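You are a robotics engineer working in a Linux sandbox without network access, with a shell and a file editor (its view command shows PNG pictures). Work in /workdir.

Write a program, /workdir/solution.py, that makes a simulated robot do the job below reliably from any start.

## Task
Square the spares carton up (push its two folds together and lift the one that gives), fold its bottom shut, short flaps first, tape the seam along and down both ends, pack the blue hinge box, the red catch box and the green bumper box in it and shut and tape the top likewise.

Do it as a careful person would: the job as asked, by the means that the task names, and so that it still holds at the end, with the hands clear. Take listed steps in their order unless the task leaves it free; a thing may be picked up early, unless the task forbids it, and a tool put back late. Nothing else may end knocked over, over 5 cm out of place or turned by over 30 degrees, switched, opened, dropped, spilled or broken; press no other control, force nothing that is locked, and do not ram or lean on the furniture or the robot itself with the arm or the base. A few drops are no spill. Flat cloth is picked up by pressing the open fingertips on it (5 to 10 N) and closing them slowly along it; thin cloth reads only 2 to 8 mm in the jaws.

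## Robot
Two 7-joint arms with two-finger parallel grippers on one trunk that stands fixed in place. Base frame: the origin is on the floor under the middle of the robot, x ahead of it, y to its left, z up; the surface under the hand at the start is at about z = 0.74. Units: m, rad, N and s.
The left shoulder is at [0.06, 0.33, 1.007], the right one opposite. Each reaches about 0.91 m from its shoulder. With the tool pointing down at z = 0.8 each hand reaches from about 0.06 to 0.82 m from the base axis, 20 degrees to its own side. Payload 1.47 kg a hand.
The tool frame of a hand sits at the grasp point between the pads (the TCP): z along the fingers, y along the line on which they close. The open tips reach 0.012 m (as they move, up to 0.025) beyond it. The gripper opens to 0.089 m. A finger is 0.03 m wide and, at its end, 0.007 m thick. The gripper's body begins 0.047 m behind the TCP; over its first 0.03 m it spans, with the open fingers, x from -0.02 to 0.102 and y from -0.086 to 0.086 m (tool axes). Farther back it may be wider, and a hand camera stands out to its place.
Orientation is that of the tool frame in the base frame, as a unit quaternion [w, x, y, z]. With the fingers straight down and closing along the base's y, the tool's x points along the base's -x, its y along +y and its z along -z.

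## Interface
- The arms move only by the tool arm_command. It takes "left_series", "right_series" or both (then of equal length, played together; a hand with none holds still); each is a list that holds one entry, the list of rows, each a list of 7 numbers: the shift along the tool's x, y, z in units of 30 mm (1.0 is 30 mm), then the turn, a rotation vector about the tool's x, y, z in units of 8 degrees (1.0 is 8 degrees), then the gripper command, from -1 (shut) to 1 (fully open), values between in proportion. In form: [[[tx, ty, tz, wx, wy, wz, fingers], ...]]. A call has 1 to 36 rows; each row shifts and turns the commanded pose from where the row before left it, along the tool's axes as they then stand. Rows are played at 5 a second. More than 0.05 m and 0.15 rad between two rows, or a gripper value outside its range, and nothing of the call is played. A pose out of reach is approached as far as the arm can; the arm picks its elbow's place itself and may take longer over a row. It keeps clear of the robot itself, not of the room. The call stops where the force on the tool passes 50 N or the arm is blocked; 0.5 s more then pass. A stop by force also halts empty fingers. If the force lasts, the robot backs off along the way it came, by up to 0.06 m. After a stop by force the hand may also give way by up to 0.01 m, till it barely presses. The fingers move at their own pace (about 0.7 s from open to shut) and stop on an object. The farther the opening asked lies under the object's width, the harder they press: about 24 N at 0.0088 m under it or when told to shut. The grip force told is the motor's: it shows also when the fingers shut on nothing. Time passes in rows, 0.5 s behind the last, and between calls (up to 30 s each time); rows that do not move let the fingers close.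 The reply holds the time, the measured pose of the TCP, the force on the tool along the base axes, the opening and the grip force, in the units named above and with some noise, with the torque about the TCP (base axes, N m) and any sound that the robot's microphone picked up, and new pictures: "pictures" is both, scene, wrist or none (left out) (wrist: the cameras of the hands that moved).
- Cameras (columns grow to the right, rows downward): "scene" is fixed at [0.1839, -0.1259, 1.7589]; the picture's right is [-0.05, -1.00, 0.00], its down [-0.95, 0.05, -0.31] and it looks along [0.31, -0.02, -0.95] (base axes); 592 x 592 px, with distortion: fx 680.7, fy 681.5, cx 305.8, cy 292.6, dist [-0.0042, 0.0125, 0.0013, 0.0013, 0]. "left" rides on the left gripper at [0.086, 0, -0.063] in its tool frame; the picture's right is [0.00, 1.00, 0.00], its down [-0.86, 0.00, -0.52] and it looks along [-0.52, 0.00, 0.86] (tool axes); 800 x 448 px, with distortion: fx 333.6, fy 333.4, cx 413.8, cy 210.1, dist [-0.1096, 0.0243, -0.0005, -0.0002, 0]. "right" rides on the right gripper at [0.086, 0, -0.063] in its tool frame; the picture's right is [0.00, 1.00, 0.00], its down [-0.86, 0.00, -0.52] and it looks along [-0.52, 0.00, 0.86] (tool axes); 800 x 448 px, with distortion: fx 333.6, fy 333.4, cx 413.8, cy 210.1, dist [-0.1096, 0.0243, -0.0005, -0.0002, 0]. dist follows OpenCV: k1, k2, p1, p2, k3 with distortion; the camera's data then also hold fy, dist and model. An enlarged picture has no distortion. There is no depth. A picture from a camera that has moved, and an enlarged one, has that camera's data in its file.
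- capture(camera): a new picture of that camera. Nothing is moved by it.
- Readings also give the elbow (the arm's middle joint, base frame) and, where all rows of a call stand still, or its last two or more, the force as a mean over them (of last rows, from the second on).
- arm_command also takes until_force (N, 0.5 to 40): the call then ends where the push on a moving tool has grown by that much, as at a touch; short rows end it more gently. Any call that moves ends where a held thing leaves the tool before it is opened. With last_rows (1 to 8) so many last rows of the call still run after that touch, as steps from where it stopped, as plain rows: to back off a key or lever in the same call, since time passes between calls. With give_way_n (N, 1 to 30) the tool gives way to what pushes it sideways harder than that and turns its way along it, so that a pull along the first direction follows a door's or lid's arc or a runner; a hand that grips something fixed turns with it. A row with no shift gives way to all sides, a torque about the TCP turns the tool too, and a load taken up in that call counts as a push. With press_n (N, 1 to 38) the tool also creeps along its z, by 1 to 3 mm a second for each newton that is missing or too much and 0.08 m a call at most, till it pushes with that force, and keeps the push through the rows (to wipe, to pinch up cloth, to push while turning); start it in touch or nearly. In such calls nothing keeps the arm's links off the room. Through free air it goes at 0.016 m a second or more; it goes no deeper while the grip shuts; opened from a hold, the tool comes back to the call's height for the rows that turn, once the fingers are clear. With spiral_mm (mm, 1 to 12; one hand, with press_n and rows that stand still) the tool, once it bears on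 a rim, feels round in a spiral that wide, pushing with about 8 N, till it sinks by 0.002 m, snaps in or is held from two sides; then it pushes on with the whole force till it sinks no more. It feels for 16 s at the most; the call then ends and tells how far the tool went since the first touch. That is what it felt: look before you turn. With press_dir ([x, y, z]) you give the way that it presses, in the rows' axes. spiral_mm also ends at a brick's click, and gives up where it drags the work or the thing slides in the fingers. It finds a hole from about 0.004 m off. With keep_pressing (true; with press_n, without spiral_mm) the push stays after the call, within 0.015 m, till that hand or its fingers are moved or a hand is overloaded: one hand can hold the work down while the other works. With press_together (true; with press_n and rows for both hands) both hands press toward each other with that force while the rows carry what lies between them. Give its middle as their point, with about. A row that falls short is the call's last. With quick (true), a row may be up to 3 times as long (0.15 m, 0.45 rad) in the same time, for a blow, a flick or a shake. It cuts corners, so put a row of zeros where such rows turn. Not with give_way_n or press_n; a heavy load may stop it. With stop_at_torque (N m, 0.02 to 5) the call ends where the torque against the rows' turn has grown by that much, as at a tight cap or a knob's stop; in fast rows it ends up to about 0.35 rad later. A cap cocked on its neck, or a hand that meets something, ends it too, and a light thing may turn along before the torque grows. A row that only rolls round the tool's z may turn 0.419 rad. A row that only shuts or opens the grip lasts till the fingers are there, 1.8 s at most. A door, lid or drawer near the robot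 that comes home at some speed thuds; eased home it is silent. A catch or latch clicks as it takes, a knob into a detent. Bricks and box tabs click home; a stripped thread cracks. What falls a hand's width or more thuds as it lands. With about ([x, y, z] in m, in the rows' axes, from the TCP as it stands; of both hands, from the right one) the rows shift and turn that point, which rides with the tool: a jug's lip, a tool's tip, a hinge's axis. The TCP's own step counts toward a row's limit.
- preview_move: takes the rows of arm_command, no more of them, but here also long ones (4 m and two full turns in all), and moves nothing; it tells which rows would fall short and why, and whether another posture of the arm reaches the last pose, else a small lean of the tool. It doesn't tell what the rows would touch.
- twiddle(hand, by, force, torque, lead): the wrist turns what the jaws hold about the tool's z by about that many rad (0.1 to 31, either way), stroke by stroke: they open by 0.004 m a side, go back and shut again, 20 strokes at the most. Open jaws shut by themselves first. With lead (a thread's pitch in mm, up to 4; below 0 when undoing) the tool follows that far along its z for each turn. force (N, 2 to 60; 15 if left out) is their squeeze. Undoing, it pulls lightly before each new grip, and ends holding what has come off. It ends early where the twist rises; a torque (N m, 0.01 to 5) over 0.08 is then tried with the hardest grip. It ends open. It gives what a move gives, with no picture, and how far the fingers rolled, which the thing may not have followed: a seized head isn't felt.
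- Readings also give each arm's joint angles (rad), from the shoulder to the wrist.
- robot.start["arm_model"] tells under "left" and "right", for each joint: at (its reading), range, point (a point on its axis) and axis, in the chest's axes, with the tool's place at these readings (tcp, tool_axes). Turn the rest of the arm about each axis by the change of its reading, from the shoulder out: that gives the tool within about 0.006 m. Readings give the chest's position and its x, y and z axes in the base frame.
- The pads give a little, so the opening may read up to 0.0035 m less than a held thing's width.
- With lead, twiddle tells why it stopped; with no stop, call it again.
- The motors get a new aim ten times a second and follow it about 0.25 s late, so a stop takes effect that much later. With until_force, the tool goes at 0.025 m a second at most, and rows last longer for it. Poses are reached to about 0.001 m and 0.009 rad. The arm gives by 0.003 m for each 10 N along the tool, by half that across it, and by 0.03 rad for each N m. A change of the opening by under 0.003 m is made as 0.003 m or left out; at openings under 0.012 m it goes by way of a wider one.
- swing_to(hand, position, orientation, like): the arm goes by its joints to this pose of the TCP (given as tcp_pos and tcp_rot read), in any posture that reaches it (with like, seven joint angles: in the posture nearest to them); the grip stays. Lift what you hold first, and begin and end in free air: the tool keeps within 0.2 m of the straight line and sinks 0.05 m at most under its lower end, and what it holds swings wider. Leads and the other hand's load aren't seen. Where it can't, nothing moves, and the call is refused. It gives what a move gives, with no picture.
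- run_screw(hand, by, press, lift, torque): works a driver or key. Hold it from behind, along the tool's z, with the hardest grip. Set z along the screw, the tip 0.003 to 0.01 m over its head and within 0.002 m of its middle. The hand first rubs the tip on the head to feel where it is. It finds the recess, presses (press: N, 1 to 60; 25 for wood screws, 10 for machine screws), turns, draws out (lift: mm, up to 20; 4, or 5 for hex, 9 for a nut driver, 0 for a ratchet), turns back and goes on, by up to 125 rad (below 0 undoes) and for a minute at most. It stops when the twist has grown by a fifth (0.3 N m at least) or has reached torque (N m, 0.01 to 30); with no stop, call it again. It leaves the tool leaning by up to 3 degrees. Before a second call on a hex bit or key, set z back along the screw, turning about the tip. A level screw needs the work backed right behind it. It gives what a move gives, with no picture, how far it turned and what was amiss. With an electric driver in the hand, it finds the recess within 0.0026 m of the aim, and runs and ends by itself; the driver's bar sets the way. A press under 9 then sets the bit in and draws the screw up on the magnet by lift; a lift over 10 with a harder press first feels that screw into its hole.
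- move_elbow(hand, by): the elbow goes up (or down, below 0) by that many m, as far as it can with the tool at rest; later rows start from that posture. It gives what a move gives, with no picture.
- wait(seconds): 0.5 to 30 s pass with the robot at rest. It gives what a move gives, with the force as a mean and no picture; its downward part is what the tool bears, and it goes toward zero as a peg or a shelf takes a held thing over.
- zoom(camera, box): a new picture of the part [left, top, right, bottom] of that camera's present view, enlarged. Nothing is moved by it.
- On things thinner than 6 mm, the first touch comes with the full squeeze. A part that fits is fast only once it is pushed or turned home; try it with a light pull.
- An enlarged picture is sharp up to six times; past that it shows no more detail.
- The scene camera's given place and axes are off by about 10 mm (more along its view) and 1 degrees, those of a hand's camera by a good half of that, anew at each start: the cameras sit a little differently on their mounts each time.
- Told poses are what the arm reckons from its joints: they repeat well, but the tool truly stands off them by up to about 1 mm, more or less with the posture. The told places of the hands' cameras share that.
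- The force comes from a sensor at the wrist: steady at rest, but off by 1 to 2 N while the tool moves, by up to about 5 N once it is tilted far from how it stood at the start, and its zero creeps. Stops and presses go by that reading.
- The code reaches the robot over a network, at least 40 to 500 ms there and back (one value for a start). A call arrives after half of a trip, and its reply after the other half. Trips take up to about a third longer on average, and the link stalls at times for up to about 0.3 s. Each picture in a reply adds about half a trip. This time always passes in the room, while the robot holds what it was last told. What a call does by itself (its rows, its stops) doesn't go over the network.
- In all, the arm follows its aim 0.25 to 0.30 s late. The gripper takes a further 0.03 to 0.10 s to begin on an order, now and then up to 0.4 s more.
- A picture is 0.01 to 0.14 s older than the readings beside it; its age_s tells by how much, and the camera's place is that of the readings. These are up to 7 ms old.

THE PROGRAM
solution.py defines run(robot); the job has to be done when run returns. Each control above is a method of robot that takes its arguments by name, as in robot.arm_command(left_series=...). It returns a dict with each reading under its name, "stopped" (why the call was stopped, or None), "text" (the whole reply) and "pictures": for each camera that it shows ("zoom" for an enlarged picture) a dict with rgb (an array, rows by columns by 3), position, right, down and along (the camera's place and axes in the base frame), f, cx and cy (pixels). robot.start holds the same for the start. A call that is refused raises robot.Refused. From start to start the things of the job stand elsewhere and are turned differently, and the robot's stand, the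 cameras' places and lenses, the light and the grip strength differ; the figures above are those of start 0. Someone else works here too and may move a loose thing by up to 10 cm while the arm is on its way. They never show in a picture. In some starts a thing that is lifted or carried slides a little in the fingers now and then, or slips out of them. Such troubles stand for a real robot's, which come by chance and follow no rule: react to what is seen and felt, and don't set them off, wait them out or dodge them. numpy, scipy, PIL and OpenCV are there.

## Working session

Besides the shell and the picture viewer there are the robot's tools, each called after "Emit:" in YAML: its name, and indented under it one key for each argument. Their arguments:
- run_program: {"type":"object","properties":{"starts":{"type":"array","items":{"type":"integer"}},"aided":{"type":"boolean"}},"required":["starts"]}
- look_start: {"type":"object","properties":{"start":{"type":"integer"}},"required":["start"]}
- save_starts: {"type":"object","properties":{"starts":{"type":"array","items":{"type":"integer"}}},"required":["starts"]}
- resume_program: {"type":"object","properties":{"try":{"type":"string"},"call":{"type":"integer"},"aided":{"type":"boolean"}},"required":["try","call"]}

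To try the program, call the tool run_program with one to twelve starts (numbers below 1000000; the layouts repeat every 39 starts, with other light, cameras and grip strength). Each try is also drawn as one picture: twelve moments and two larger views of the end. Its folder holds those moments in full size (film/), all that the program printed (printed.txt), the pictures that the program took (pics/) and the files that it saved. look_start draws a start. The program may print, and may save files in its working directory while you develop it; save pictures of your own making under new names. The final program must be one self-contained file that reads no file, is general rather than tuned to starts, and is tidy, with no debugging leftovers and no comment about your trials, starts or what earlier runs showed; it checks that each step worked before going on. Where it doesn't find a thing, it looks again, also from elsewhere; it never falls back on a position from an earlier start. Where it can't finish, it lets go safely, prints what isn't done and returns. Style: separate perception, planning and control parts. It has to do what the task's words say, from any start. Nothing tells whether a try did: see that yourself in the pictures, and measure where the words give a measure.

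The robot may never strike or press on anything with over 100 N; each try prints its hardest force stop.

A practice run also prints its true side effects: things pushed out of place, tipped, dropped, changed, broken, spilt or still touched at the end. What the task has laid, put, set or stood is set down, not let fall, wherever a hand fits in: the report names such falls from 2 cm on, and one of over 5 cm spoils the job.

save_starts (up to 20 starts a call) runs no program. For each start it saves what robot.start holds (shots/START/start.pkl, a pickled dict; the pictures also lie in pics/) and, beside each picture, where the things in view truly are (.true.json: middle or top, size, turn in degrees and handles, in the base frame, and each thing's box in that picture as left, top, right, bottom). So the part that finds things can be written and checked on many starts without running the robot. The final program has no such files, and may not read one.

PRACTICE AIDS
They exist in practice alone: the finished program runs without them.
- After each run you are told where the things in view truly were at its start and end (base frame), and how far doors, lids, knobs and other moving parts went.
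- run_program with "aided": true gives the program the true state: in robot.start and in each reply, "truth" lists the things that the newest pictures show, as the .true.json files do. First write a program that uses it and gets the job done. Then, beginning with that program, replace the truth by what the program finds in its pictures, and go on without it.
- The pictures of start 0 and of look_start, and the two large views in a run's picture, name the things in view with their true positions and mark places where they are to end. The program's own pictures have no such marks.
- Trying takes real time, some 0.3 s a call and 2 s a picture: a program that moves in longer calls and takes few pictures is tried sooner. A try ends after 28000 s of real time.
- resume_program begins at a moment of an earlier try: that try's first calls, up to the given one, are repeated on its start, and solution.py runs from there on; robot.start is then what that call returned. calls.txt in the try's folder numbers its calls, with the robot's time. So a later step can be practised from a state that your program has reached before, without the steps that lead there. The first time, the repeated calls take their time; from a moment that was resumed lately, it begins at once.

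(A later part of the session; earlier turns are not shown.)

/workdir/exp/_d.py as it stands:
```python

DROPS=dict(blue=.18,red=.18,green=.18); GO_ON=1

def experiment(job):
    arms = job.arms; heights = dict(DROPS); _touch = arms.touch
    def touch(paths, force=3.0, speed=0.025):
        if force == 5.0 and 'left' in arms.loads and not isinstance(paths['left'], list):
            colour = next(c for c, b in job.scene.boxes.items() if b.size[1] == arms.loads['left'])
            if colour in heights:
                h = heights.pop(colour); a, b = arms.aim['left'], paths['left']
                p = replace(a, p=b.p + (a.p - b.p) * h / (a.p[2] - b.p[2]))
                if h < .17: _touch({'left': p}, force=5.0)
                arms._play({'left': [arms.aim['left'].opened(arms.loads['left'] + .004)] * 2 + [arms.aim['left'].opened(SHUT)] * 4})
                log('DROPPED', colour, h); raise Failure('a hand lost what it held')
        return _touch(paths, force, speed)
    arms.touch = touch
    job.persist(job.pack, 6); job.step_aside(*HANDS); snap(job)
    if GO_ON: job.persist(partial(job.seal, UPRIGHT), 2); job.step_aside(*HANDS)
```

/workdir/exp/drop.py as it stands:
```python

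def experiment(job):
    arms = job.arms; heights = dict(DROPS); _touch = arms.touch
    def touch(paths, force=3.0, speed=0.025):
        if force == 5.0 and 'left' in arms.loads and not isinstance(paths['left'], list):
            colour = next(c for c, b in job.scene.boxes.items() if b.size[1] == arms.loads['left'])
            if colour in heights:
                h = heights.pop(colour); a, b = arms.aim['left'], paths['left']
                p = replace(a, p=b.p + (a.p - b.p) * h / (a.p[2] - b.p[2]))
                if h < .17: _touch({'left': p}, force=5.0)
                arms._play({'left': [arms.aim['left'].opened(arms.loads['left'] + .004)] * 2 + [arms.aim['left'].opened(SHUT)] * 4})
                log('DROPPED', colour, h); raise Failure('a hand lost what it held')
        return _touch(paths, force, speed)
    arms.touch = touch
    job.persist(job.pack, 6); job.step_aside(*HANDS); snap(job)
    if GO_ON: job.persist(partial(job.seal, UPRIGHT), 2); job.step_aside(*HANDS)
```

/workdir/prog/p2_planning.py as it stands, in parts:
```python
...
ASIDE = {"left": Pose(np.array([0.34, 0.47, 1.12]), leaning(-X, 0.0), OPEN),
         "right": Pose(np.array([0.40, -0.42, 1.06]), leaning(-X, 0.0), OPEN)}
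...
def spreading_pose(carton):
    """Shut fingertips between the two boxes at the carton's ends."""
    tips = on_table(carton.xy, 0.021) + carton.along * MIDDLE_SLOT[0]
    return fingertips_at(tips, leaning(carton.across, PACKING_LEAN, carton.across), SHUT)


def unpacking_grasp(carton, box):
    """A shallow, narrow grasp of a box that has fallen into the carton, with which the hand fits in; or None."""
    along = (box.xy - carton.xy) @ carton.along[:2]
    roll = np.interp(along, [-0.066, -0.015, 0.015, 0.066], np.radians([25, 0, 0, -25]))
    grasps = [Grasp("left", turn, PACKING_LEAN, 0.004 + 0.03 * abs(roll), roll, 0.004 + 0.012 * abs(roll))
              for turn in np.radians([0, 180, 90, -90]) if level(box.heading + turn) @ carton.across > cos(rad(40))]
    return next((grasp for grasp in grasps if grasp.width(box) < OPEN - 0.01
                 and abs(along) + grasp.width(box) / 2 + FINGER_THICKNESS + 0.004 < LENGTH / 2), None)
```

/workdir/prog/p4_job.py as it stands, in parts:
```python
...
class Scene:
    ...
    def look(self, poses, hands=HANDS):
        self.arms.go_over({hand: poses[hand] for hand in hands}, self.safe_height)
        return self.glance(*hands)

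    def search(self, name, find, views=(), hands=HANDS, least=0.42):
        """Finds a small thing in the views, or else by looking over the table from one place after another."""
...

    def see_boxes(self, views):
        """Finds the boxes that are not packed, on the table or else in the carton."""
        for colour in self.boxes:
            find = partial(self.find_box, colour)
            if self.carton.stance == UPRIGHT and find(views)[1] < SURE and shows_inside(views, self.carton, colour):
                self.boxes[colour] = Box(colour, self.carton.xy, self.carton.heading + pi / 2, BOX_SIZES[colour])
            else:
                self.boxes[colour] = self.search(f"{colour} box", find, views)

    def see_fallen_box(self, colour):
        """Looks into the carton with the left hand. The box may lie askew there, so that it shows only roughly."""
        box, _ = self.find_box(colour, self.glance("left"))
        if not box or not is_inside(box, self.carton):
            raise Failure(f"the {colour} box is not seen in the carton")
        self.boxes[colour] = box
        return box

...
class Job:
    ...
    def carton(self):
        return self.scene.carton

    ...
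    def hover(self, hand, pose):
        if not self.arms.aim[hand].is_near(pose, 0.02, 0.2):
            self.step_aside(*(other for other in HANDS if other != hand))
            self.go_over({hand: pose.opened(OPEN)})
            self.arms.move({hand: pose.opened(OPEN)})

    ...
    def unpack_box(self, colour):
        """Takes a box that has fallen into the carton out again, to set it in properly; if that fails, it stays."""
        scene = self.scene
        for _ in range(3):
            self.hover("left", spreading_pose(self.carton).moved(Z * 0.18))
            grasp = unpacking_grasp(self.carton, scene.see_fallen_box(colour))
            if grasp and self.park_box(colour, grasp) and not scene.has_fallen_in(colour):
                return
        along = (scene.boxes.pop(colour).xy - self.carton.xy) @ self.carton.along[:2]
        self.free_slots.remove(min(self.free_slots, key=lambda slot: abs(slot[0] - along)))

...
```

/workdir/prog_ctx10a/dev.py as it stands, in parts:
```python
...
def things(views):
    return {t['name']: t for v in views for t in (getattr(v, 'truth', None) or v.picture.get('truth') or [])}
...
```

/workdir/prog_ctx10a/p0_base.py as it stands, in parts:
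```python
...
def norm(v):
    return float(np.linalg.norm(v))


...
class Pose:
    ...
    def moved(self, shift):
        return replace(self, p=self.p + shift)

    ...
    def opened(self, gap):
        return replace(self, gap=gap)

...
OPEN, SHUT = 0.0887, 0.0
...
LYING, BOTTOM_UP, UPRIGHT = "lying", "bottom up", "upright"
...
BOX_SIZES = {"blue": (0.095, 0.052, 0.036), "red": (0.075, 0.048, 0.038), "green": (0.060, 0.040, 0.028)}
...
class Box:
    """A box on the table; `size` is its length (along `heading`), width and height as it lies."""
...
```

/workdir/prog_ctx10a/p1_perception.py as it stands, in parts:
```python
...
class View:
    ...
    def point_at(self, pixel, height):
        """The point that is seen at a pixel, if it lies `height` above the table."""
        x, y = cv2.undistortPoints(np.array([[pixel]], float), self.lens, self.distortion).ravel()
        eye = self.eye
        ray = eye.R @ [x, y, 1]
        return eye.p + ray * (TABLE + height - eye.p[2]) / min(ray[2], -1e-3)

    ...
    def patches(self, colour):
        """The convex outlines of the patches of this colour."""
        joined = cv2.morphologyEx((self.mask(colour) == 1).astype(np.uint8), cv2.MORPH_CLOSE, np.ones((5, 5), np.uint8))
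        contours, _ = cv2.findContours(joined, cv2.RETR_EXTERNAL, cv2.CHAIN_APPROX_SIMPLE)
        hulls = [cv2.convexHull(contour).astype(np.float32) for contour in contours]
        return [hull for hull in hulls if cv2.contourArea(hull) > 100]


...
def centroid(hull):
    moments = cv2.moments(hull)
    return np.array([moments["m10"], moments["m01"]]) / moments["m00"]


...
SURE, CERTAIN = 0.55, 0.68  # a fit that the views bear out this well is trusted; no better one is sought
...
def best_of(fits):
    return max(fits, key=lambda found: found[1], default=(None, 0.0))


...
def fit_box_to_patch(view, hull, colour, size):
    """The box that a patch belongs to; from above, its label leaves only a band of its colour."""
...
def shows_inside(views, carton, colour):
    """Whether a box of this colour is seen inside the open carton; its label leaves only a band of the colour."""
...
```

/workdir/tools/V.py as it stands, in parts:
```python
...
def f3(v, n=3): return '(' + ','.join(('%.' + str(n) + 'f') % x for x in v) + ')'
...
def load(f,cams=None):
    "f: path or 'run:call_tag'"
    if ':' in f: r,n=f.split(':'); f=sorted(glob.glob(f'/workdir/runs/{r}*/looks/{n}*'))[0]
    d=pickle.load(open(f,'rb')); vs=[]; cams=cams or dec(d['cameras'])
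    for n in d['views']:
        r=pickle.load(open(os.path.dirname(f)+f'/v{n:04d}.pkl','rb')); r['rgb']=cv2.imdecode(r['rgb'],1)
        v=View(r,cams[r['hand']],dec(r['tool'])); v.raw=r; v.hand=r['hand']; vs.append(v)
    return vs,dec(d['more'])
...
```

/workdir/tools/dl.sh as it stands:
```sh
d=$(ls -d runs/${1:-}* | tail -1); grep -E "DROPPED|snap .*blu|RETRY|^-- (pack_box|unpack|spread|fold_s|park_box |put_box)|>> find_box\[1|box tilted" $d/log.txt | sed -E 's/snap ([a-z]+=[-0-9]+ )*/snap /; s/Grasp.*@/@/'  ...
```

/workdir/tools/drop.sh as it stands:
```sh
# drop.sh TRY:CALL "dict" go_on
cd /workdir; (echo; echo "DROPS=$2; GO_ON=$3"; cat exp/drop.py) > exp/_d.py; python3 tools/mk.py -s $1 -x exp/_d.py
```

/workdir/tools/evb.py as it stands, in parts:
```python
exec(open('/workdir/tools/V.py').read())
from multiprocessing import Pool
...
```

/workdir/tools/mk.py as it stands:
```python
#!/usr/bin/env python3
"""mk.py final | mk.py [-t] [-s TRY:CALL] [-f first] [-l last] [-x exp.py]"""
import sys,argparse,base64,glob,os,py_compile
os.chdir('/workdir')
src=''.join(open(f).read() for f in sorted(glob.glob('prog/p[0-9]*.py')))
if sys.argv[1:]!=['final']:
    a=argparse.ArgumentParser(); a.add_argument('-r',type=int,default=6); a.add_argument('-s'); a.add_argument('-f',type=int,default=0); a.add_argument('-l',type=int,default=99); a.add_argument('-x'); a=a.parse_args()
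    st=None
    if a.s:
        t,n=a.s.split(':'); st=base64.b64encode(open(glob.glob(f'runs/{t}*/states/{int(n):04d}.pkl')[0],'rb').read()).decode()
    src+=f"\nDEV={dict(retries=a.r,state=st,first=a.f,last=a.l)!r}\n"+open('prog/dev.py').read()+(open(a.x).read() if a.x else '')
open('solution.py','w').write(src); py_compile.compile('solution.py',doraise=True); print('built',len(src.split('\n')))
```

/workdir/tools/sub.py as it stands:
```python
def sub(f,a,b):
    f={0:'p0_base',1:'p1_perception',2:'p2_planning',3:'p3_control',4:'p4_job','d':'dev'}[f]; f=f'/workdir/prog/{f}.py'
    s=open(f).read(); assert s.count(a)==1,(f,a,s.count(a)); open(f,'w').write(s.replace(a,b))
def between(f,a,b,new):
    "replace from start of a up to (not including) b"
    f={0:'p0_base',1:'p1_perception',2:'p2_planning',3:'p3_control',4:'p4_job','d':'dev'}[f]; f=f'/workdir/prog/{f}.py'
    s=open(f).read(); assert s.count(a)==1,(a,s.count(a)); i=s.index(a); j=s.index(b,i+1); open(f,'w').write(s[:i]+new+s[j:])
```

```bash
cd /workdir; grep -n "^def \|^class \|^[A-Z_]* *[=,]" prog/p0_base.py prog/p1_perception.py | cut -c1-190; sed -n '/^def shows_inside/,/^def /p' prog/p1_perception.py; sed -n '/^class Gun/,/^class /p' prog/p0_base.py
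```

```text
prog/p0_base.py:20:class Failure(Exception):
prog/p0_base.py:28:X, Y, Z = np.eye(3)
prog/p0_base.py:29:HANDS = ("left", "right")
prog/p0_base.py:30:SIDE = {"left": -1, "right": 1}  # the end or side of the carton at which each hand works
prog/p0_base.py:31:TABLE = 0.74
prog/p0_base.py:34:def norm(v):
prog/p0_base.py:38:def unit(v):
prog/p0_base.py:42:def level(heading):
prog/p0_base.py:47:def on_table(xy, height=0.0):
prog/p0_base.py:51:def wrap(angle, period=2 * pi):
prog/p0_base.py:55:def rotation(vector):
prog/p0_base.py:59:def rotation_vector(matrix):
prog/p0_base.py:63:def frame(z, x):
prog/p0_base.py:70:def leaning(ahead, lean, camera=None):
prog/p0_base.py:76:class Pose:
prog/p0_base.py:117:OPEN, SHUT = 0.0887, 0.0
prog/p0_base.py:118:FINGER_HALF_WIDTH = 0.0155
prog/p0_base.py:119:FINGER_THICKNESS = 0.0075
prog/p0_base.py:120:CAMERA_PLACE = np.array([0.086, 0.0, -0.063])
prog/p0_base.py:121:CAMERA_PITCH = rad(31)
prog/p0_base.py:123:HAND_OUTLINE = np.array([(x, side * half_width, -behind) for side in (-1, 0, 1) for x, half_width, behind in (
prog/p0_base.py:128:def tip_reach(gap):
prog/p0_base.py:133:def fingertips_at(point, axes, gap, x=0.0, y=0.0):
prog/p0_base.py:139:class Block:
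prog/p0_base.py:155:class TableEdges:
prog/p0_base.py:164:CARD = 0.0035
prog/p0_base.py:165:LENGTH, WIDTH = 0.200, 0.140  # inside the carton
prog/p0_base.py:166:LONG_WALL, SHORT_WALL = 0.101, 0.0935  # heights, from crease to crease
prog/p0_base.py:167:FLAP = 0.071
prog/p0_base.py:168:FLAP_INSET = 0.003
prog/p0_base.py:169:FLAT_CORNER = rad(2)
prog/p0_base.py:170:FLAT_SIZE = (LENGTH + WIDTH, LONG_WALL + 2 * FLAP, 2 * CARD)
prog/p0_base.py:171:LYING, BOTTOM_UP, UPRIGHT = "lying", "bottom up", "upright"
prog/p0_base.py:172:LONG_FLAPS, SHORT_FLAPS = {"left": 0, "right": 2}, {"left": 3, "right": 1}  # the walls, by the hand that folds them
prog/p0_base.py:176:class Carton:
prog/p0_base.py:240:def flap_of(wall, angle, end=1):
prog/p0_base.py:248:BOX_SIZES = {"blue": (0.095, 0.052, 0.036), "red": (0.075, 0.048, 0.038), "green": (0.060, 0.040, 0.028)}
prog/p0_base.py:252:class Box:
prog/p0_base.py:274:GUN_ROLLER = np.array([0.1415, -0.0505, 0.0])
prog/p0_base.py:275:GUN_GRIP = np.array([-0.058, -0.017, 0.003])
prog/p0_base.py:276:GUN_HANDLE_WIDTH = 0.022
prog/p0_base.py:277:ROLLER_RADIUS = 0.012
prog/p0_base.py:278:GUN_CORE = Block(np.array([0.0363, 0.010, 0.0264]), np.eye(3), np.array([0.0373, 0.0373, 0.0]))
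prog/p0_base.py:279:GUN_HANDLE = Block(np.array([-0.0885, -0.017, 0.0]), np.eye(3), np.array([0.063, 0.0107, 0.0114]))
prog/p0_base.py:281:GUN_BARE_HANDLE = Block(np.array([-0.096, -0.017, 0.0]), np.eye(3), np.array([0.0555, 0.0107, 0.0114]))
prog/p0_base.py:282:GUN_CORE_RIM = Block(np.array([0.037, 0.032, -0.0264]), np.eye(3), np.array([0.018, 0.004, 0.0]))
prog/p0_base.py:283:RIGHT_WAY_UP, ON_EDGE, UPSIDE_DOWN = "right way up", "on edge", "upside down"
prog/p0_base.py:285:GUN_RESTS = {RIGHT_WAY_UP: (0.029, 0.0, 0.0), ON_EDGE: (0.046, rad(-7), pi / 2), UPSIDE_DOWN: (0.029, 0.0, pi)}
prog/p0_base.py:289:class Gun:
prog/p1_perception.py:9:TINTS = {"card": (rad(-62), rad(19), 0.18), "red": (rad(-14), rad(24), 0.45),
prog/p1_perception.py:14:class Camera:
prog/p1_perception.py:20:class View:
prog/p1_perception.py:105:def grid(xs, ys, step):
prog/p1_perception.py:109:def centroid(hull):
prog/p1_perception.py:118:EDGE_STEP = 0.005
prog/p1_perception.py:119:CLEAR_EDGE = 0.05  # the change of colour from pixel to pixel that counts as an edge
prog/p1_perception.py:123:def edges_of(half):
prog/p1_perception.py:134:def hidden(points, owners, blocks, eye):
prog/p1_perception.py:146:class Contour:
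prog/p1_perception.py:193:def edge_table(half):
prog/p1_perception.py:197:def fit(views, thing, colour, spread, reaches=(12, 8, 5, 3, 3), cameras=()):
prog/p1_perception.py:231:MOUNT_SPREAD = np.array([0.008, 0.008, 0.02, 0.014, 0.014, 0.014])
prog/p1_perception.py:234:def best_placement(views, colour, points, pivot, spots, turns):
prog/p1_perception.py:247:SURE, CERTAIN = 0.55, 0.68  # a fit that the views bear out this well is trusted; no better one is sought
prog/p1_perception.py:248:TABLE_SPOTS = grid((0.2, 0.9), (-0.5, 0.4), 0.016)
prog/p1_perception.py:251:def best_of(fits):
prog/p1_perception.py:255:def table_reach(views, outward, distances, span):
prog/p1_perception.py:269:def find_table_edges(views):
prog/p1_perception.py:274:def place_carton(views, guess, spots, turns):
prog/p1_perception.py:281:def spot_flat_carton(views):
prog/p1_perception.py:286:def find_flat_carton(views, cameras):
prog/p1_perception.py:296:def fit_carton(views, guess, reaches=(12, 8, 5, 3, 3)):
prog/p1_perception.py:307:def flap_support(views, carton, i):
prog/p1_perception.py:314:def find_carton(views, guesses):
prog/p1_perception.py:332:def tape_contrast(view, points, aside):
prog/p1_perception.py:343:def find_tape(views, carton):
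prog/p1_perception.py:354:def overlap(view, hull, box):
prog/p1_perception.py:361:def fit_box(view, guess):
prog/p1_perception.py:365:def fit_box_to_patch(view, hull, colour, size):
prog/p1_perception.py:378:def find_box(views, colour, passed_over):
prog/p1_perception.py:388:def find_box_again(view, box):
prog/p1_perception.py:394:def shows_inside(views, carton, colour):
prog/p1_perception.py:403:def stance_likeness(view, gun):
prog/p1_perception.py:411:def find_gun(views):
prog/p1_perception.py:431:def find_gun_hold(view, hold):
def shows_inside(views, carton, colour):
    """Whether a box of this colour is seen inside the open carton; its label leaves only a band of the colour."""
    step = 0.003
    spots = grid((step - LENGTH / 2, LENGTH / 2), (step - WIDTH / 2, WIDTH / 2), step)
    points = on_table(carton.xy, 0.04) + spots @ [carton.along, carton.across]
    counts = [((view.shows(colour, points) == 1) & ~hidden(points, -1, carton.walls(), view.eye.p)).sum() for view in views]
    return max(counts) * step ** 2 > 0.04 * BOX_SIZES[colour][0] * BOX_SIZES[colour][1]


def stance_likeness(view, gun):
class Gun:
    """The tape gun, at `pose` nudged by `nudge`. Its blocks are its red parts: the roll's core and the handle."""
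    pose: Pose
    stance: str = RIGHT_WAY_UP
    nudge: np.ndarray = field(default_factory=lambda: np.zeros(6))

    @staticmethod
    def lying(xy, heading, stance=RIGHT_WAY_UP):
        height, pitch, roll = GUN_RESTS[stance]
        return Gun(Pose(on_table(xy, height), rotation(Z * heading) @ rotation(Y * pitch) @ rotation(X * roll)), stance)

    @property
    def place(self):
        return self.pose.nudged(self.nudge)

    @property
    def xy(self):
        return self.place.p[:2]

    @property
    def heading(self):
        return math.atan2(*self.place.R[1::-1, 0])

    def is_at(self, other, distance, angle):
        return self.place.is_near(other.place, distance, angle)

    def parameters(self):
        return self.nudge

    def with_parameters(self, v):
        return replace(self, nudge=v)

    def blocks(self):
        place = self.place
        parts = [GUN_CORE, GUN_HANDLE] if self.stance == RIGHT_WAY_UP else [GUN_BARE_HANDLE]
        return [Block(place.apply(part.middle), place.R, part.half) for part in parts]
```

```bash
cd /workdir; python3 - <<'E'
exec(open('/workdir/tools/sub.py').read())
sub(2,'''def unpacking_grasp(''','''def above_opening(carton):
    """The pose from which the left camera sees the carton's floor."""
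    return spreading_pose(carton).moved(Z * 0.18).opened(OPEN)


def unpacking_grasp(''')
between(4,'''    def see_boxes(self, views):''','''    def see_fallen_box(''','''    def see_boxes(self, views):
        """Finds the boxes that are not packed, on the table or else in the carton."""
        for colour in self.boxes:
            find = partial(self.find_box, colour)
            if self.carton.stance == UPRIGHT and find(views)[1] < SURE and self.is_in_carton(colour):
                self.boxes[colour] = Box(colour, self.carton.xy, self.carton.heading + pi / 2, BOX_SIZES[colour])
            else:
                self.boxes[colour] = self.search(f"{colour} box", find, views)

    def is_in_carton(self, colour):
        views = self.look({"left": above_opening(self.carton), "right": ASIDE["right"]})
        return shows_inside(views[:1], self.carton, colour)

''')
sub(4,'self.hover("left", spreading_pose(self.carton).moved(Z * 0.18))','self.hover("left", above_opening(self.carton))')
E
sh tools/drop.sh 079_start120:250 "dict(green=.18,red=.10)" 1
```

```text
built 2372
```

Emit:
resume_program:
  try: "079_start120"
  call: 250
  aided: true

```text
start 120: the program ran to its end; ended at 1059 s after 213 calls; force stops 0; side effects: spares bumper box was dropped, not set down; spares catch box was dropped, not set down; red catch box was let fall 11 cm into its place; green bumper box was let fall 20 cm into its place; picture: runs/085_start120/film.png
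truly, at the start (base frame, m): spares carton middle [0.593, 0.01, 0.742], turned -78.0 degrees; blue hinge box middle [0.466, 0.181, 0.758], turned 81.0 degrees; spares carton inside top [0.55, 0.001, 0.813], turned -78.0 degrees; red catch box middle [0.74, 0.273, 0.759], turned -170.0 degrees; green bumper box middle [0.799, 0.096, 0.754], turned -101.0 degrees; spares carton back bottom flap middle [0.538, -0.144, 0.751], turned to 0.0 degrees (shut 90.0, open 0.0); spares carton front bottom flap middle [0.509, -0.007, 0.742], turned to 0.0 degrees (shut 90.0, open 0.0); spares carton left bottom flap middle [0.507, 0.023, 0.748], turned to 0.0 degrees (shut 90.0, open 0.0); spares carton back wall middle [0.622, -0.127, 0.751], turned to 178.0 degrees (shut 90.0, open 0.0); spares carton left wall middle [0.587, 0.04, 0.748], turned to 2.0 degrees (shut 90.0, open 0.0); spares carton back top flap middle [0.707, -0.109, 0.751], turned to 0.0 degrees (shut 90.0, open 0.0); spares carton front top flap middle [0.678, 0.028, 0.742], turned to 0.0 degrees (shut 90.0, open 0.0); spares carton left top flap middle [0.668, 0.057, 0.748], turned to 0.0 degrees (shut 90.0, open 0.0)
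truly, at the end (base frame, m): spares carton middle [0.479, -0.207, 0.792], turned -130.0 degrees; blue hinge box middle [0.456, -0.117, 0.765], turned -40.0 degrees; red catch box middle [0.425, -0.157, 0.768], turned 144.0 degrees; spares carton right top flap middle [0.379, -0.213, 0.839], turned to 90.0 degrees (shut 90.0, open 0.0); spares carton front top flap middle [0.452, -0.184, 0.843], turned to 90.3 degrees (shut 90.0, open 0.0); spares carton right wall middle [0.357, -0.241, 0.792], turned to 88.2 degrees (shut 90.0, open 0.0); spares carton back top flap middle [0.393, -0.141, 0.843], turned to 90.3 degrees (shut 90.0, open 0.0); spares carton left top flap middle [0.466, -0.113, 0.839], turned to 90.0 degrees (shut 90.0, open 0.0); spares carton front bottom flap middle [0.451, -0.184, 0.742], turned to 90.0 degrees (shut 90.0, open 0.0); spares carton back wall middle [0.366, -0.118, 0.792], turned to 91.8 degrees (shut 90.0, open 0.0); spares carton left wall middle [0.488, -0.085, 0.792], turned to 88.2 degrees (shut 90.0, open 0.0); red tape gun middle [0.69, -0.518, 0.769], turned 7.0 degrees; spares carton left bottom flap middle [0.466, -0.113, 0.745], turned to 89.7 degrees (shut 90.0, open 0.0)
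truly, parts that move: spares carton back bottom flap turns from 90 (shut) to 0 (open) degrees: 0 at the start, 0 to 90 on the way, 90 at the end; spares carton front bottom flap turns from 90 (shut) to 0 (open) degrees: 0 at the start, 0 to 90.2 on the way, 90 at the end; spares carton left bottom flap turns from 90 (shut) to 0 (open) degrees: 0 at the start, 0 to 89.9 on the way, 89.7 at the end; spares carton back wall turns from 90 (shut) to 0 (open) degrees: 178 at the start, 91.8 to 178 on the way, 91.8 at the end; spares carton left wall turns from 90 (shut) to 0 (open) degrees: 2 at the start, 2 to 88.2 on the way, 88.2 at the end; spares carton back top flap turns from 90 (shut) to 0 (open) degrees: 0 at the start, -50.8 to 90.3 on the way, 90.3 at the end; spares carton front top flap turns from 90 (shut) to 0 (open) degrees: 0 at the start, -50.8 to 90.3 on the way, 90.3 at the end; spares carton left top flap turns from 90 (shut) to 0 (open) degrees: 0 at the start, 0 to 140.9 on the way, 90 at the end
retry @280 a hand lost what it held | pack>pack_box>touch
retry @354 a hand lost what it held | pack>pack_box>touch
finished @463
```

```bash
cd /workdir; sh tools/dl.sh
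```

```text
-- pack_box blue @250
-- pack_box red @267
DROPPED red 0.1
!!!! RETRY Failure('a hand lost what it held') pack>pack_box>touch
   snap blu(-0.058,-0.005,0.025)y90t0 red(-0.007,-0.005,0.028)y95t90
-- unpack_box red @291
  >> find_box[1] red (0.4327,-0.1592) h145.8 s=0.50 ERR (-2.3,4.8) h-0.2 1.9s
-- park_box red @294
  >> find_box[1] red (0.4309,-0.1594) h146.2 s=0.37 ERR (-4.1,4.6) h0.2 3.0s
  >> find_box[1] red (0.4331,-0.1597) h145.8 s=0.69 ERR (-1.9,4.3) h-0.2 1.5s
-- park_box red @311
  >> find_box[1] red (0.4348,-0.1449) h119.9 s=0.25 ERR (-0.2,19.1) h-26.1 2.4s
  >> find_box[1] red (0.4314,-0.1584) h146.1 s=0.44 ERR (-4.6,5.6) h0.1 2.3s
-- park_box red @328
-- pack_box green @341
DROPPED green 0.18
!!!! RETRY Failure('a hand lost what it held') pack>pack_box>touch
   snap blu(-0.058,-0.004,0.025)y90t0 red(-0.007,-0.003,0.028)y95t90 gre(0.077,0.006,0.021)y96t180
-- unpack_box green @362
  >> find_box[1] green (0.3836,-0.2394) h146.0 s=0.81 ERR (-6.4,-4.4) h-1.0 0.7s
  >> find_box[1] green (0.3836,-0.2393) h146.4 s=0.80 ERR (-6.4,-4.3) h-0.6 0.6s
  >> find_box[1] green (0.3834,-0.2393) h145.9 s=0.75 ERR (-6.6,-4.3) h-1.1 0.5s
   snap blu(-0.058,-0.004,0.025)y90t0 red(-0.007,-0.003,0.028)y95t90 gre(0.077,0.006,0.021)y96t180
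-- fold_short_flaps @371
```

```bash
cd /workdir; sed -n '/^def overlap/,/^def shows_inside/p' prog/p1_perception.py; sed -n '/^class Box/,/^GUN_ROLLER/p' prog/p0_base.py; grep -n -A22 "unpack_box red" runs/085_start120/log.txt | cut -c1-200; ls runs/085_start120/looks | grep find_box; cat tools/V.py; cat tools/slips.py
```

```text
def overlap(view, hull, box):
    """The share of a patch that lies within the box's outline, and the share of the outline that it fills."""
    outline = cv2.convexHull(view.project(box.blocks()[0].corners()).astype(np.float32))
    common, _ = cv2.intersectConvexConvex(hull, outline)
    return common / cv2.contourArea(hull), common / cv2.contourArea(outline)


def fit_box(view, guess):
    return fit([view], guess, guess.colour, np.array([0.01, 0.01, 0.3]), (20, 12, 8, 5, 3, 3))


def fit_box_to_patch(view, hull, colour, size):
    """The box that a patch belongs to; from above, its label leaves only a band of its colour."""
    middle = view.point_at(centroid(hull), size[2] / 2)[:2]
    guesses = [Box(colour, middle + level(heading + pi / 2)[:2] * size[1] * aside, heading, size)
               for heading in np.radians(np.arange(0, 180, 12)) for aside in (-0.28, 0.0, 0.28)]
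    fits = []
    for guess in sorted(guesses, key=lambda guess: -np.prod(overlap(view, hull, guess)))[:6]:
        box, support = fit_box(view, guess)
        within, filled = overlap(view, hull, box)
        fits.append((box, support * within * min(1.0, 0.4 + filled) * (1.0 if size == BOX_SIZES[colour] else 0.7)))
    return best_of(fits)


def find_box(views, colour, passed_over):
    """The box of this colour on the table, whichever face it lies on, outside some circles (middle, radius)."""
    length, width, height = BOX_SIZES[colour]
    patches = [(view, hull, view.point_at(centroid(hull), height / 2)[:2]) for view in views for hull in view.patches(colour)]
    return best_of(fit_box_to_patch(view, hull, colour, size) for view, hull, xy in patches
                   if 0.15 < xy[0] < 1.05 and -0.8 < xy[1] < 0.55
                   and all(norm(xy - middle) > radius for middle, radius in passed_over)
                   for size in ((length, width, height), (length, height, width), (width, height, length)))


def find_box_again(view, box):
    """The box as it lies now, if that is about where it did; glare may wash out a part of its colour."""
    seen, support = fit_box(view, box)
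    return seen, support if seen.is_at(box, 0.008, rad(10)) else 0.0


def shows_inside(views, carton, colour):
class Box:
    """A box on the table; `size` is its length (along `heading`), width and height as it lies."""
    colour: str
    xy: np.ndarray
    heading: float
    size: tuple

    def parameters(self):
        return np.r_[self.xy, self.heading]

    def with_parameters(self, v):
        return replace(self, xy=v[:2], heading=v[2])

    def is_at(self, place, distance, angle):
        return (self.size == place.size and norm(self.xy - place.xy) < distance
                and abs(wrap(self.heading - place.heading, pi)) < angle)

    def blocks(self):
        return [Block(on_table(self.xy, self.size[2] / 2), rotation(Z * self.heading), np.array(self.size) / 2)]


# The tape gun's own axes: x from the handle to the nose, z along the roller, origin in its middle.
GUN_ROLLER = np.array([0.1415, -0.0505, 0.0])
57:-- unpack_box red @291
58-[292] 701s x4 |l F(-0.3,-0.5,0.2)
59-[293] 702s x2 |l F(-0.1,-0.6,0.0)
60-   box tilted {'name': 'red catch box', 'centre': [0.435, -0.164, 0.768], 'size': [0.075, 0.048, 0.038], 'yaw': 146.0, 'tilt': 90, 'foot_top_z': [0.743, 0.792]}
61-  >> find_box[1] red (0.4327,-0.1592) h145.8 s=0.50 ERR (-2.3,4.8) h-0.2 1.9s
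62--- park_box red Grasp(hand='left', turn=np.float64(3.141592653589793), lean=0.15707963267948966, depth=np.float64(0.004), roll=np.float64(0.0), room=np.float64(0.004)) @294
63--- pick_box red Grasp(hand='left', turn=np.float64(3.141592653589793), lean=0.15707963267948966, depth=np.float64(0.004), roll=np.float64(0.0), room=np.float64(0.004)) @294
64-[295] 707s x1 |l F(-0.1,-0.6,0.0)
65-[296] 708s x4 |l F(-0.2,-0.8,0.0)
66-[297] 710s x5 |l F(-0.2,-0.5,0.0)
67-   box tilted {'name': 'red catch box', 'centre': [0.435, -0.164, 0.768], 'size': [0.075, 0.048, 0.038], 'yaw': 146.0, 'tilt': 90, 'foot_top_z': [0.743, 0.792]}
68-  >> find_box_again[1] red (0.4310,-0.1594) h146.0 s=0.66 ERR (-4.0,4.6) h0.0 0.0s
69-   box tilted {'name': 'red catch box', 'centre': [0.435, -0.164, 0.768], 'size': [0.075, 0.048, 0.038], 'yaw': 146.0, 'tilt': 90, 'foot_top_z': [0.743, 0.792]}
70-  >> find_box[1] red (0.4309,-0.1594) h146.2 s=0.37 ERR (-4.1,4.6) h0.2 3.0s
71-[299] 715s x4 |l F(-0.4,-0.6,0.0)
72-[300] 716s x6 |l F(-0.5,-0.8,0.6) e(-0,-1,11) !! stopped in row 5 (left hand): touch
73-[301] 718s x3 |l F(-0.4,-0.7,0.2)
74-[302] 720s x5 |l F(-0.3,-0.4,0.0)
75-   box tilted {'name': 'red catch box', 'centre': [0.435, -0.164, 0.768], 'size': [0.075, 0.048, 0.038], 'yaw': 146.0, 'tilt': 90, 'foot_top_z': [0.743, 0.792]}
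76-  >> find_box_again[1] red (0.4316,-0.1591) h145.9 s=0.71 ERR (-3.4,4.9) h-0.1 0.0s
77-[304] 721s x4 |l F(-0.5,-0.7,0.3)
78-[305] 723s x6 |l F(-0.3,-1.3,1.1) e(1,0,11) !! stopped in row 5 (left hand): touch
79-[306] 724s x3 |l F(-0.2,-0.9,0.6)
0253_find_box_again_1.pkl
0256_find_box_again_3.pkl
0270_find_box_again_8.pkl
0273_find_box_again_10.pkl
0288_find_box_16.pkl
0291_find_box_19.pkl
0291_find_box_20.pkl
0294_find_box_22.pkl
0298_find_box_25.pkl
0298_find_box_again_24.pkl
0303_find_box_again_27.pkl
0311_find_box_29.pkl
0315_find_box_32.pkl
0315_find_box_again_31.pkl
0320_find_box_again_34.pkl
0328_find_box_36.pkl
0332_find_box_again_38.pkl
0337_find_box_again_40.pkl
0345_find_box_again_42.pkl
0348_find_box_again_44.pkl
0362_find_box_50.pkl
0362_find_box_51.pkl
0366_find_box_53.pkl
0367_find_box_55.pkl
0368_find_box_57.pkl
# offline perception test helpers
exec(open('/workdir/tools/P.py').read())
import time,sys,os
def f3(v, n=3): return '(' + ','.join(('%.' + str(n) + 'f') % x for x in v) + ')'
_d=open('/workdir/prog/dev.py').read()
exec(_d[_d.index('def show('):_d.index('class Spy')]+_d[_d.index('def things('):_d.index('SPY = None')]+_d[_d.index('def enc('):_d.index('def keep(')]+_d[_d.index('def diff('):_d.index('def watched(')])
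from scipy.optimize import least_squares
log=print
def load(f,cams=None):
    "f: path or 'run:call_tag'"
    if ':' in f: r,n=f.split(':'); f=sorted(glob.glob(f'/workdir/runs/{r}*/looks/{n}*'))[0]
    d=pickle.load(open(f,'rb')); vs=[]; cams=cams or dec(d['cameras'])
    for n in d['views']:
        r=pickle.load(open(os.path.dirname(f)+f'/v{n:04d}.pkl','rb')); r['rgb']=cv2.imdecode(r['rgb'],1)
        v=View(r,cams[r['hand']],dec(r['tool'])); v.raw=r; v.hand=r['hand']; vs.append(v)
    return vs,dec(d['more'])
def draw(v,thing,colour,scale=2,pad=25):
    im=cv2.resize(v.raw['rgb'][...,::-1].copy(),None,fx=scale,fy=scale,interpolation=cv2.INTER_CUBIC)
    im=(255*(im/255.)**.7).astype('u1')
    c=Contour(v,thing.blocks()); s=c.support(colour)
    for p,k in zip(c.pixels,s): cv2.circle(im,tuple(((p+.5)*scale*16-8).astype(int)),16,(0,int(255*k),int(255*(1-k))),-1,cv2.LINE_AA,4)
    if len(c.pixels)==0: return im
    lo=np.maximum(c.pixels.min(0)-pad,0).astype(int)*scale; hi=(c.pixels.max(0)+pad).astype(int)*scale
    return im[lo[1]:hi[1],lo[0]:hi[0]]
def sheet(ims,cols,size=560,out='/workdir/out/m.png'):
    T=[]
    for im in ims:
        k=min(1,size/max(im.shape[:2])); im=cv2.resize(im,None,fx=k,fy=k,interpolation=cv2.INTER_AREA); t=np.zeros((size,size,3),'u1'); t[:im.shape[0],:im.shape[1]]=im[:size,:size]; T.append(t)
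    while len(T)%cols: T.append(T[0]*0)
    cv2.imwrite(out,np.vstack([np.hstack(T[i:i+cols]) for i in range(0,len(T),cols)]))
def err(c,t): 
    d=np.c_[t.along,t.across][:2].T@(c.xy-t.xy)*1000
    return f"d{f3(d,1)} h{math.degrees(wrap(c.heading-t.heading)):.1f} a{math.degrees(c.corner-t.corner):.1f}/{math.degrees(t.corner):.0f} fl{f3(np.degrees(c.flaps-t.flaps)[:4],0)}"
import glob,re,sys
n=0
for d in sorted(glob.glob('runs/0[6-9]*')+glob.glob('runs/1*')):
    try: L=open(d+'/log.txt').read().split('\n')
    except: continue
    if not any('==== step 0' in l for l in L): continue
    n+=1; t=0; step=''; tg=None; pick=''; holding=False; out=[]
    for i,l in enumerate(L):
        m=re.match(r'\[(\d+)\] (\d+)s',l)
        if m: t=int(m.group(2)); c=m.group(1)
        if l.startswith('-- '):
            step=l.split()[1]
            if step in('pick_box','pick_gun'): pick=l[3:22]; tg=None
        if m and re.search(r' g\d+\.\d/\d+',l) and tg is None: tg=t
        if 'RETRY' in l and 'lost' in l or 'RETRY' in l and 'slipped' in l: out.append(f'{pick} +{t-tg if tg else None}s @{c} {l.split(") ")[-1][-40:]}')
    if out: print(d[5:],out)
print(n)
```

```bash
cd /workdir; cat > /tmp/t1.py <<'E'
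exec(open('/workdir/tools/V.py').read())
import glob
ims=[]
for f in sorted(glob.glob('runs/08[2-5]*/looks/*find_box_[0-9]*')):
    vs,m=load(f)
    if len(vs)!=1: continue
    colour=m['args'][0]
    t=[t for k,t in things(vs).items() if k.startswith(colour)]
    if not t or norm(np.array(t[0]['centre'][:2])-[.44,-.18])>.12: continue
    l,w,h=BOX_SIZES[colour]; out=[]
    for size in ((l,w,h),(l,h,w),(w,h,l)):
        b,s=best_of(fit_box_to_patch(vs[0],hull,colour,size) for hull in vs[0].patches(colour) if norm(vs[0].point_at(centroid(hull),.03)[:2]-t[0]['centre'][:2])<.06)
        out.append('%.2f'%(s/(1 if size==(l,w,h) else .7))+(f3((b.xy-t[0]['centre'][:2])*1000,0) if b else ''))
    print(f[5:8],f[-22:-4],colour,t[0]['tilt'],out)
E
python3 /tmp/t1.py; python3 tools/slips.py
```

```text
083 s/0274_find_box_16 blue 5 ['0.58(-1,-0)', '0.49(-7,-8)', '0.34(11,-16)']
083 s/0281_find_box_18 blue 5 ['0.59(-1,0)', '0.46(-7,-7)', '0.32(12,-18)']
083 s/0284_find_box_21 blue 5 ['0.55(-4,1)', '0.51(-6,-7)', '0.39(9,-13)']
083 s/0290_find_box_26 blue 5 ['0.58(-4,1)', '0.53(-5,-7)', '0.37(9,-12)']
083 s/0341_find_box_52 red 4 ['0.38(2,7)', '0.51(4,6)', '0.48(15,-11)']
083 s/0348_find_box_54 red 0 ['0.54(1,1)', '0.37(4,10)', '0.44(15,-0)']
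083 s/0351_find_box_57 red 0 ['0.54(0,0)', '0.44(4,4)', '0.47(16,-11)']
083 s/0356_find_box_60 red 0 ['0.57(-0,-0)', '0.43(2,3)', '0.47(14,-12)']
083 s/0364_find_box_62 red 0 ['0.54(-0,1)', '0.40(-3,-3)', '0.34(9,-4)']
083 s/0371_find_box_64 red 0 ['0.61(1,1)', '0.44(5,5)', '0.32(5,4)']
083 s/0374_find_box_67 red 0 ['0.57(1,0)', '0.41(5,3)', '0.44(14,-13)']
083 s/0387_find_box_71 red 0 ['0.58(1,0)', '0.44(-0,-4)', '0.34(13,-5)']
083 s/0394_find_box_73 red 0 ['0.59(0,0)', '0.38(-2,-4)', '0.33(1,2)']
083 s/0397_find_box_76 red 0 ['0.56(-1,2)', '0.42(3,3)', '0.47(15,-11)']
083 s/0402_find_box_79 red 0 ['0.58(-0,-0)', '0.43(3,4)', '0.48(15,-11)']
083 s/0410_find_box_81 red 0 ['0.60(0,1)', '0.46(-3,-3)', '0.32(-1,3)']
083 s/0417_find_box_83 red 0 ['0.60(-1,0)', '0.41(-1,-0)', '0.35(1,1)']
084 s/0283_find_box_20 blue 5 ['0.58(-1,1)', '0.46(-8,-7)', '0.31(1,-0)']
084 s/0287_find_box_23 blue 5 ['0.59(-4,0)', '0.53(-5,-7)', '0.34(9,-13)']
084 s/0293_find_box_28 blue 5 ['0.60(-4,-0)', '0.52(-5,-7)', '0.34(12,-14)']
084 s/0343_find_box_54 red 5 ['0.39(1,3)', '0.45(5,5)', '0.38(4,4)']
084 s/0347_find_box_57 red 5 ['0.42(-0,3)', '0.42(4,4)', '0.37(1,0)']
085 s/0294_find_box_22 red 90 ['0.50(-2,5)', '0.31(-7,25)', '0.35(-5,7)']
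085 s/0298_find_box_25 red 90 ['0.37(-4,5)', '0.25(-7,24)', '0.22(7,15)']
085 s/0311_find_box_29 red 90 ['0.69(-2,4)', '0.60(-0,-2)', '0.51(11,-10)']
085 s/0315_find_box_32 red 90 ['0.25(-0,19)', '0.24(-7,24)', '0.22(11,3)']
085 s/0328_find_box_36 red 90 ['0.44(-5,6)', '0.28(-9,25)', '0.29(-2,1)']
085 s/0366_find_box_53 green 180 ['0.81(-6,-4)', '0.49(-1,-4)', '0.48(1,-1)']
085 s/0367_find_box_55 green 180 ['0.80(-6,-4)', '0.55(-5,-3)', '0.48(6,-5)']
085 s/0368_find_box_57 green 180 ['0.75(-7,-4)', '0.52(-6,-3)', '0.48(1,0)']
070_start85 ['pick_box red Grasp( +Nones @298 pack>pack_box>go_over>go_over>rise']
070_start98 ['pick_box blue Grasp +Nones @359 pack>pack_box>go_over>go_over>rise', 'pick_box blue Grasp +Nones @379 pack>pack_box>go_over>go_over>rise']
071_start117 ['pick_box blue Grasp +5s @285 pack>pack_box>go_over>go_over>travel']
077_start142 ['pick_box blue Grasp +4s @254 pack>pack_box>go_over>go_over>travel']
078_start145 ['pick_box green Gras +8s @95 genexpr>>park_box>put_box>set_down>touch']
078_start152 ['pick_box blue Grasp +9s @24 rk_boxes><genexpr>>park_box>put_box>move']
079_start154 ['pick_box red Grasp( +6s @23 >park_box>put_box>go_over>go_over>travel', 'pick_gun @176 +28s @194 seal>tape>lay_tape>go>move']
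079_start155 ['pick_box red Grasp( +5s @331 pack>pack_box>go_over>go_over>travel']
079_start161 ['pick_gun @152 +3s @160 seal>pick_gun>move']
45
```

```bash
cd /workdir; cp -r prog prog_ctx11a; sed -n '/^def stance_likeness/,$p' prog/p1_perception.py; sed -n '/^def leaning/,/^class Block/p' prog/p0_base.py; grep -E "^-- (seal|pick_gun|tape|lay_tape|return_gun)" runs/079_start120/log.txt runs/079_start153/log.txt; grep -n -A14 "RETRY.*lost" runs/079_start154/log.txt | tail -16 | cut -c1-170; grep find_gun runs/079_start154/log.txt | tail -5
```

```text
def stance_likeness(view, gun):
    """How well the top of the gun's roll suits its stance (0 to 1): there one sees the core, the tape or the plate."""
    hub = gun.place.apply(GUN_CORE.middle * [1, 0.5, 0]) + np.outer([-0.015, 0.0, 0.015], level(gun.heading))
    if gun.stance == ON_EDGE:
        return 0.8 * view.shows("card", hub + Z * 0.0525).mean()
    return 1.0 if gun.stance == RIGHT_WAY_UP else 1 - view.shows("red", hub + Z * 0.028).mean()


def find_gun(views):
    """The gun on the table, however it lies. Each red patch is tried as the part that marks a stance."""
    handle = GUN_BARE_HANDLE.points([np.linspace(-1, 1, 10), (0,), (0,)], inset=0.004)
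    marks = {RIGHT_WAY_UP: GUN_CORE.middle + [level(a) * 0.03 for a in np.arange(0, 2 * pi, pi / 5)], ON_EDGE: handle,
             UPSIDE_DOWN: GUN_CORE_RIM.points([np.linspace(-1, 1, 5), (-1, 1), (0,)])}
    fits = []
    for view, stance, half_turn in itertools.product(views, marks, (0, 180)):
        place = Gun.lying(np.zeros(2), 0.0, stance).place
        pivot, points = place.apply(marks[stance].mean(0)), place.apply(np.vstack([marks[stance], handle]))
        spots = np.array([view.point_at(centroid(hull), pivot[2] - TABLE)[:2] for hull in view.patches("red")])
        if len(spots):
            xy, turn, share = best_placement([view], "red", points, pivot, spots, np.radians(half_turn + np.arange(180)))
            guess = Gun.lying(xy - (rotation(Z * turn) @ pivot)[:2], turn, stance)
            upward = abs(place.R[2]) > 0.9  # it may shift along the table and turn on it
            gun, support = fit([view], guess, "red", np.r_[np.where(upward, 1e-4, 0.01), np.where(upward, 0.1, 1e-4)],
                               (8, 5, 3, 3))
            fits.append((gun, support * share * stance_likeness(view, gun)))
    return best_of(fits)


def find_gun_hold(view, hold):
    """Where the hand is in the axes of the gun that it holds about as `hold` says."""
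    spread = np.array([0.01, 0.002, 0.01, 0.03, 0.2, 0.03])
    guesses = [Pose(hold.p + X * slide, rotation(Y * rad(turn)) @ hold.R) for slide in (0, -0.015, 0.015) for turn in (0, -6)]
    gun, support = best_of(fit([view], Gun(view.tool.then(guess.inverse())), "red", spread, (40, 25, 15, 8, 5, 3, 3))
                           for guess in guesses)
    gun = gun.with_parameters(gun.nudge * [1, 0, 1, 0, 1, 0])  # it can only slide and turn in the plane of the jaws
    return gun.place.inverse().then(view.tool), support
def leaning(ahead, lean, camera=None):
    """Axes of a hand that points down, its tips leading toward `ahead`; the camera trails unless told."""
    return frame(ahead * sin(lean) - Z * cos(lean), -ahead if camera is None else camera)


@dataclass(frozen=True)
class Pose:
    """Place and axes of a TCP, and the opening of the jaws (None: as they are)."""
    p: np.ndarray
    R: np.ndarray
    gap: float = None

    def moved(self, shift):
        return replace(self, p=self.p + shift)

    def backed(self, distance):
        return self.moved(-self.R[:, 2] * distance)

    def at_height(self, z):
        return self.moved(Z * (z - self.p[2]))

    def opened(self, gap):
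        return replace(self, gap=gap)

    def apply(self, points):
        """Where points that are given in its own axes are."""
        return self.p + points @ self.R.T

    def then(self, other):
        """The pose that is `other` when seen from this one."""
        return Pose(self.apply(other.p), self.R @ other.R)

    def inverse(self):
        return Pose(-self.R.T @ self.p, self.R.T)

    def is_near(self, other, distance, angle):
        return norm(self.p - other.p) < distance and norm(rotation_vector(self.R.T @ other.R)) < angle

    def nudged(self, v):
        """Shifted by v[:3] and turned by v[3:], in its own axes."""
        return self.then(Pose(v[:3], rotation(v[3:])))


# ======================================================================================
# Shapes of the hand and of the things
# ======================================================================================

OPEN, SHUT = 0.0887, 0.0
FINGER_HALF_WIDTH = 0.0155
FINGER_THICKNESS = 0.0075
CAMERA_PLACE = np.array([0.086, 0.0, -0.063])
CAMERA_PITCH = rad(31)
# Points on the knuckles, the camera and the hand's body, in the tool's axes.
HAND_OUTLINE = np.array([(x, side * half_width, -behind) for side in (-1, 0, 1) for x, half_width, behind in (
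    (0.0, 0.078, 0.05), (0.106, 0.012, 0.085), (-0.02, 0.03, 0.047), (-0.055, 0.03, 0.08), (-0.055, 0.03, 0.115),
    (-0.04, 0.051, 0.15), (0.04, 0.051, 0.15))])


def tip_reach(gap):
    """How far the fingertips stand beyond the TCP; they swing on links as the jaws open."""
    return math.sqrt(0.055 ** 2 - (gap / 2 - 0.0082) ** 2) - 0.030


def fingertips_at(point, axes, gap, x=0.0, y=0.0):
    """The pose that puts the spot (x, y) of the plane of the fingertips at `point`."""
    return Pose(point - axes @ [x, y, tip_reach(gap)], axes, gap)


@dataclass(frozen=True)
class Block:
runs/079_start120/log.txt:-- seal bottom up @95
runs/079_start120/log.txt:-- pick_gun @135
runs/079_start120/log.txt:-- tape @143
runs/079_start120/log.txt:-- lay_tape pose (-0.0581,-0.0170,0.0027) z(0.747,0.000,-0.665) @147
runs/079_start120/log.txt:-- return_gun @181
runs/079_start120/log.txt:-- seal upright @307
runs/079_start120/log.txt:-- pick_gun @336
runs/079_start120/log.txt:-- tape @344
runs/079_start120/log.txt:-- lay_tape pose (-0.0564,-0.0170,0.0042) z(0.747,-0.000,-0.665) @347
runs/079_start120/log.txt:-- return_gun @380
runs/079_start153/log.txt:-- seal bottom up @115
runs/079_start153/log.txt:-- pick_gun @156
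runs/079_start153/log.txt:-- tape @164
runs/079_start153/log.txt:-- lay_tape pose (-0.0583,-0.0170,0.0031) z(0.742,-0.000,-0.671) @166
runs/079_start153/log.txt:-- return_gun @198
runs/079_start153/log.txt:-- seal upright @331
runs/079_start153/log.txt:-- pick_gun @359
runs/079_start153/log.txt:-- tape @367
runs/079_start153/log.txt:-- lay_tape pose (-0.0585,-0.0170,0.0034) z(0.737,-0.000,-0.676) @369
runs/079_start153/log.txt:-- return_gun @404
--
228:!!!! RETRY Failure('a hand lost what it held') seal>tape>lay_tape>go>move
229-   snap 
230--- let_go @195
231-[196] 452s x2 |l F(-1.7,1.0,0.1) e(0,0,-3)
232--- return_gun @196
233-[197] 453s x2 |l F(-1.5,0.4,-0.2) e(0,1,-3)
234-[198] 456s x10 |l F(-0.0,0.2,-0.4) e(0,1,-3) |r F(-1.2,0.3,0.1)
235-  >> find_carton[2] bottom up (0.4403,-0.1886) h-126.8 a87.7 (52,89,53,95,0,-0,2,1) s=0.80 3.5s
236--- carry bottom up (0.5000,-0.0600) h-102.0 a90.0 (52,89,53,95,0,-0,2,1) [0.26179939 0.26179939] @200
237-[201] 464s x14 |l F(0.9,-0.1,-2.0) |r F(-0.0,-0.6,0.0) e(1,1,-0)
238-[202] 467s x10 |l F(1.1,-0.0,-1.9) |r F(-0.3,-0.7,0.2)
239-[203] 471s x16 |l F(0.9,0.1,-2.2) |r F(-0.2,-0.5,0.3) e(-2,-0,1)
240-[204] 472s x3 |l F(-3.3,-0.4,-1.6) e(-4,1,-1) |r F(4.7,-0.1,-0.2)
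241-[205] 473s x2 |l F(-8.9,-0.5,-1.7) e(-9,1,-1) |r F(10.3,-0.3,0.2) e(2,1,1)
242-[206] 477s x15 |l F(-7.8,-3.7,-2.3) e(-7,-1,-1) |r F(7.5,3.3,-0.9) e(3,3,1)
  >> find_gun[1] gun (0.5061,0.2855,0.7690) h-152.4 s=0.28 0.7s
  >> find_gun[1] gun (0.8009,0.1343,0.7690) h51.7 upside down s=0.36 0.6s
  >> find_gun[1] gun (0.7922,0.0872,0.7690) h-123.5 upside down s=0.38 0.9s
  >> find_gun[1] gun (0.7929,0.0846,0.7690) h-127.3 upside down s=0.46 0.7s
  >> find_gun[1] gun (0.5067,0.2837,0.7690) h-154.3 s=0.27 0.7s
```

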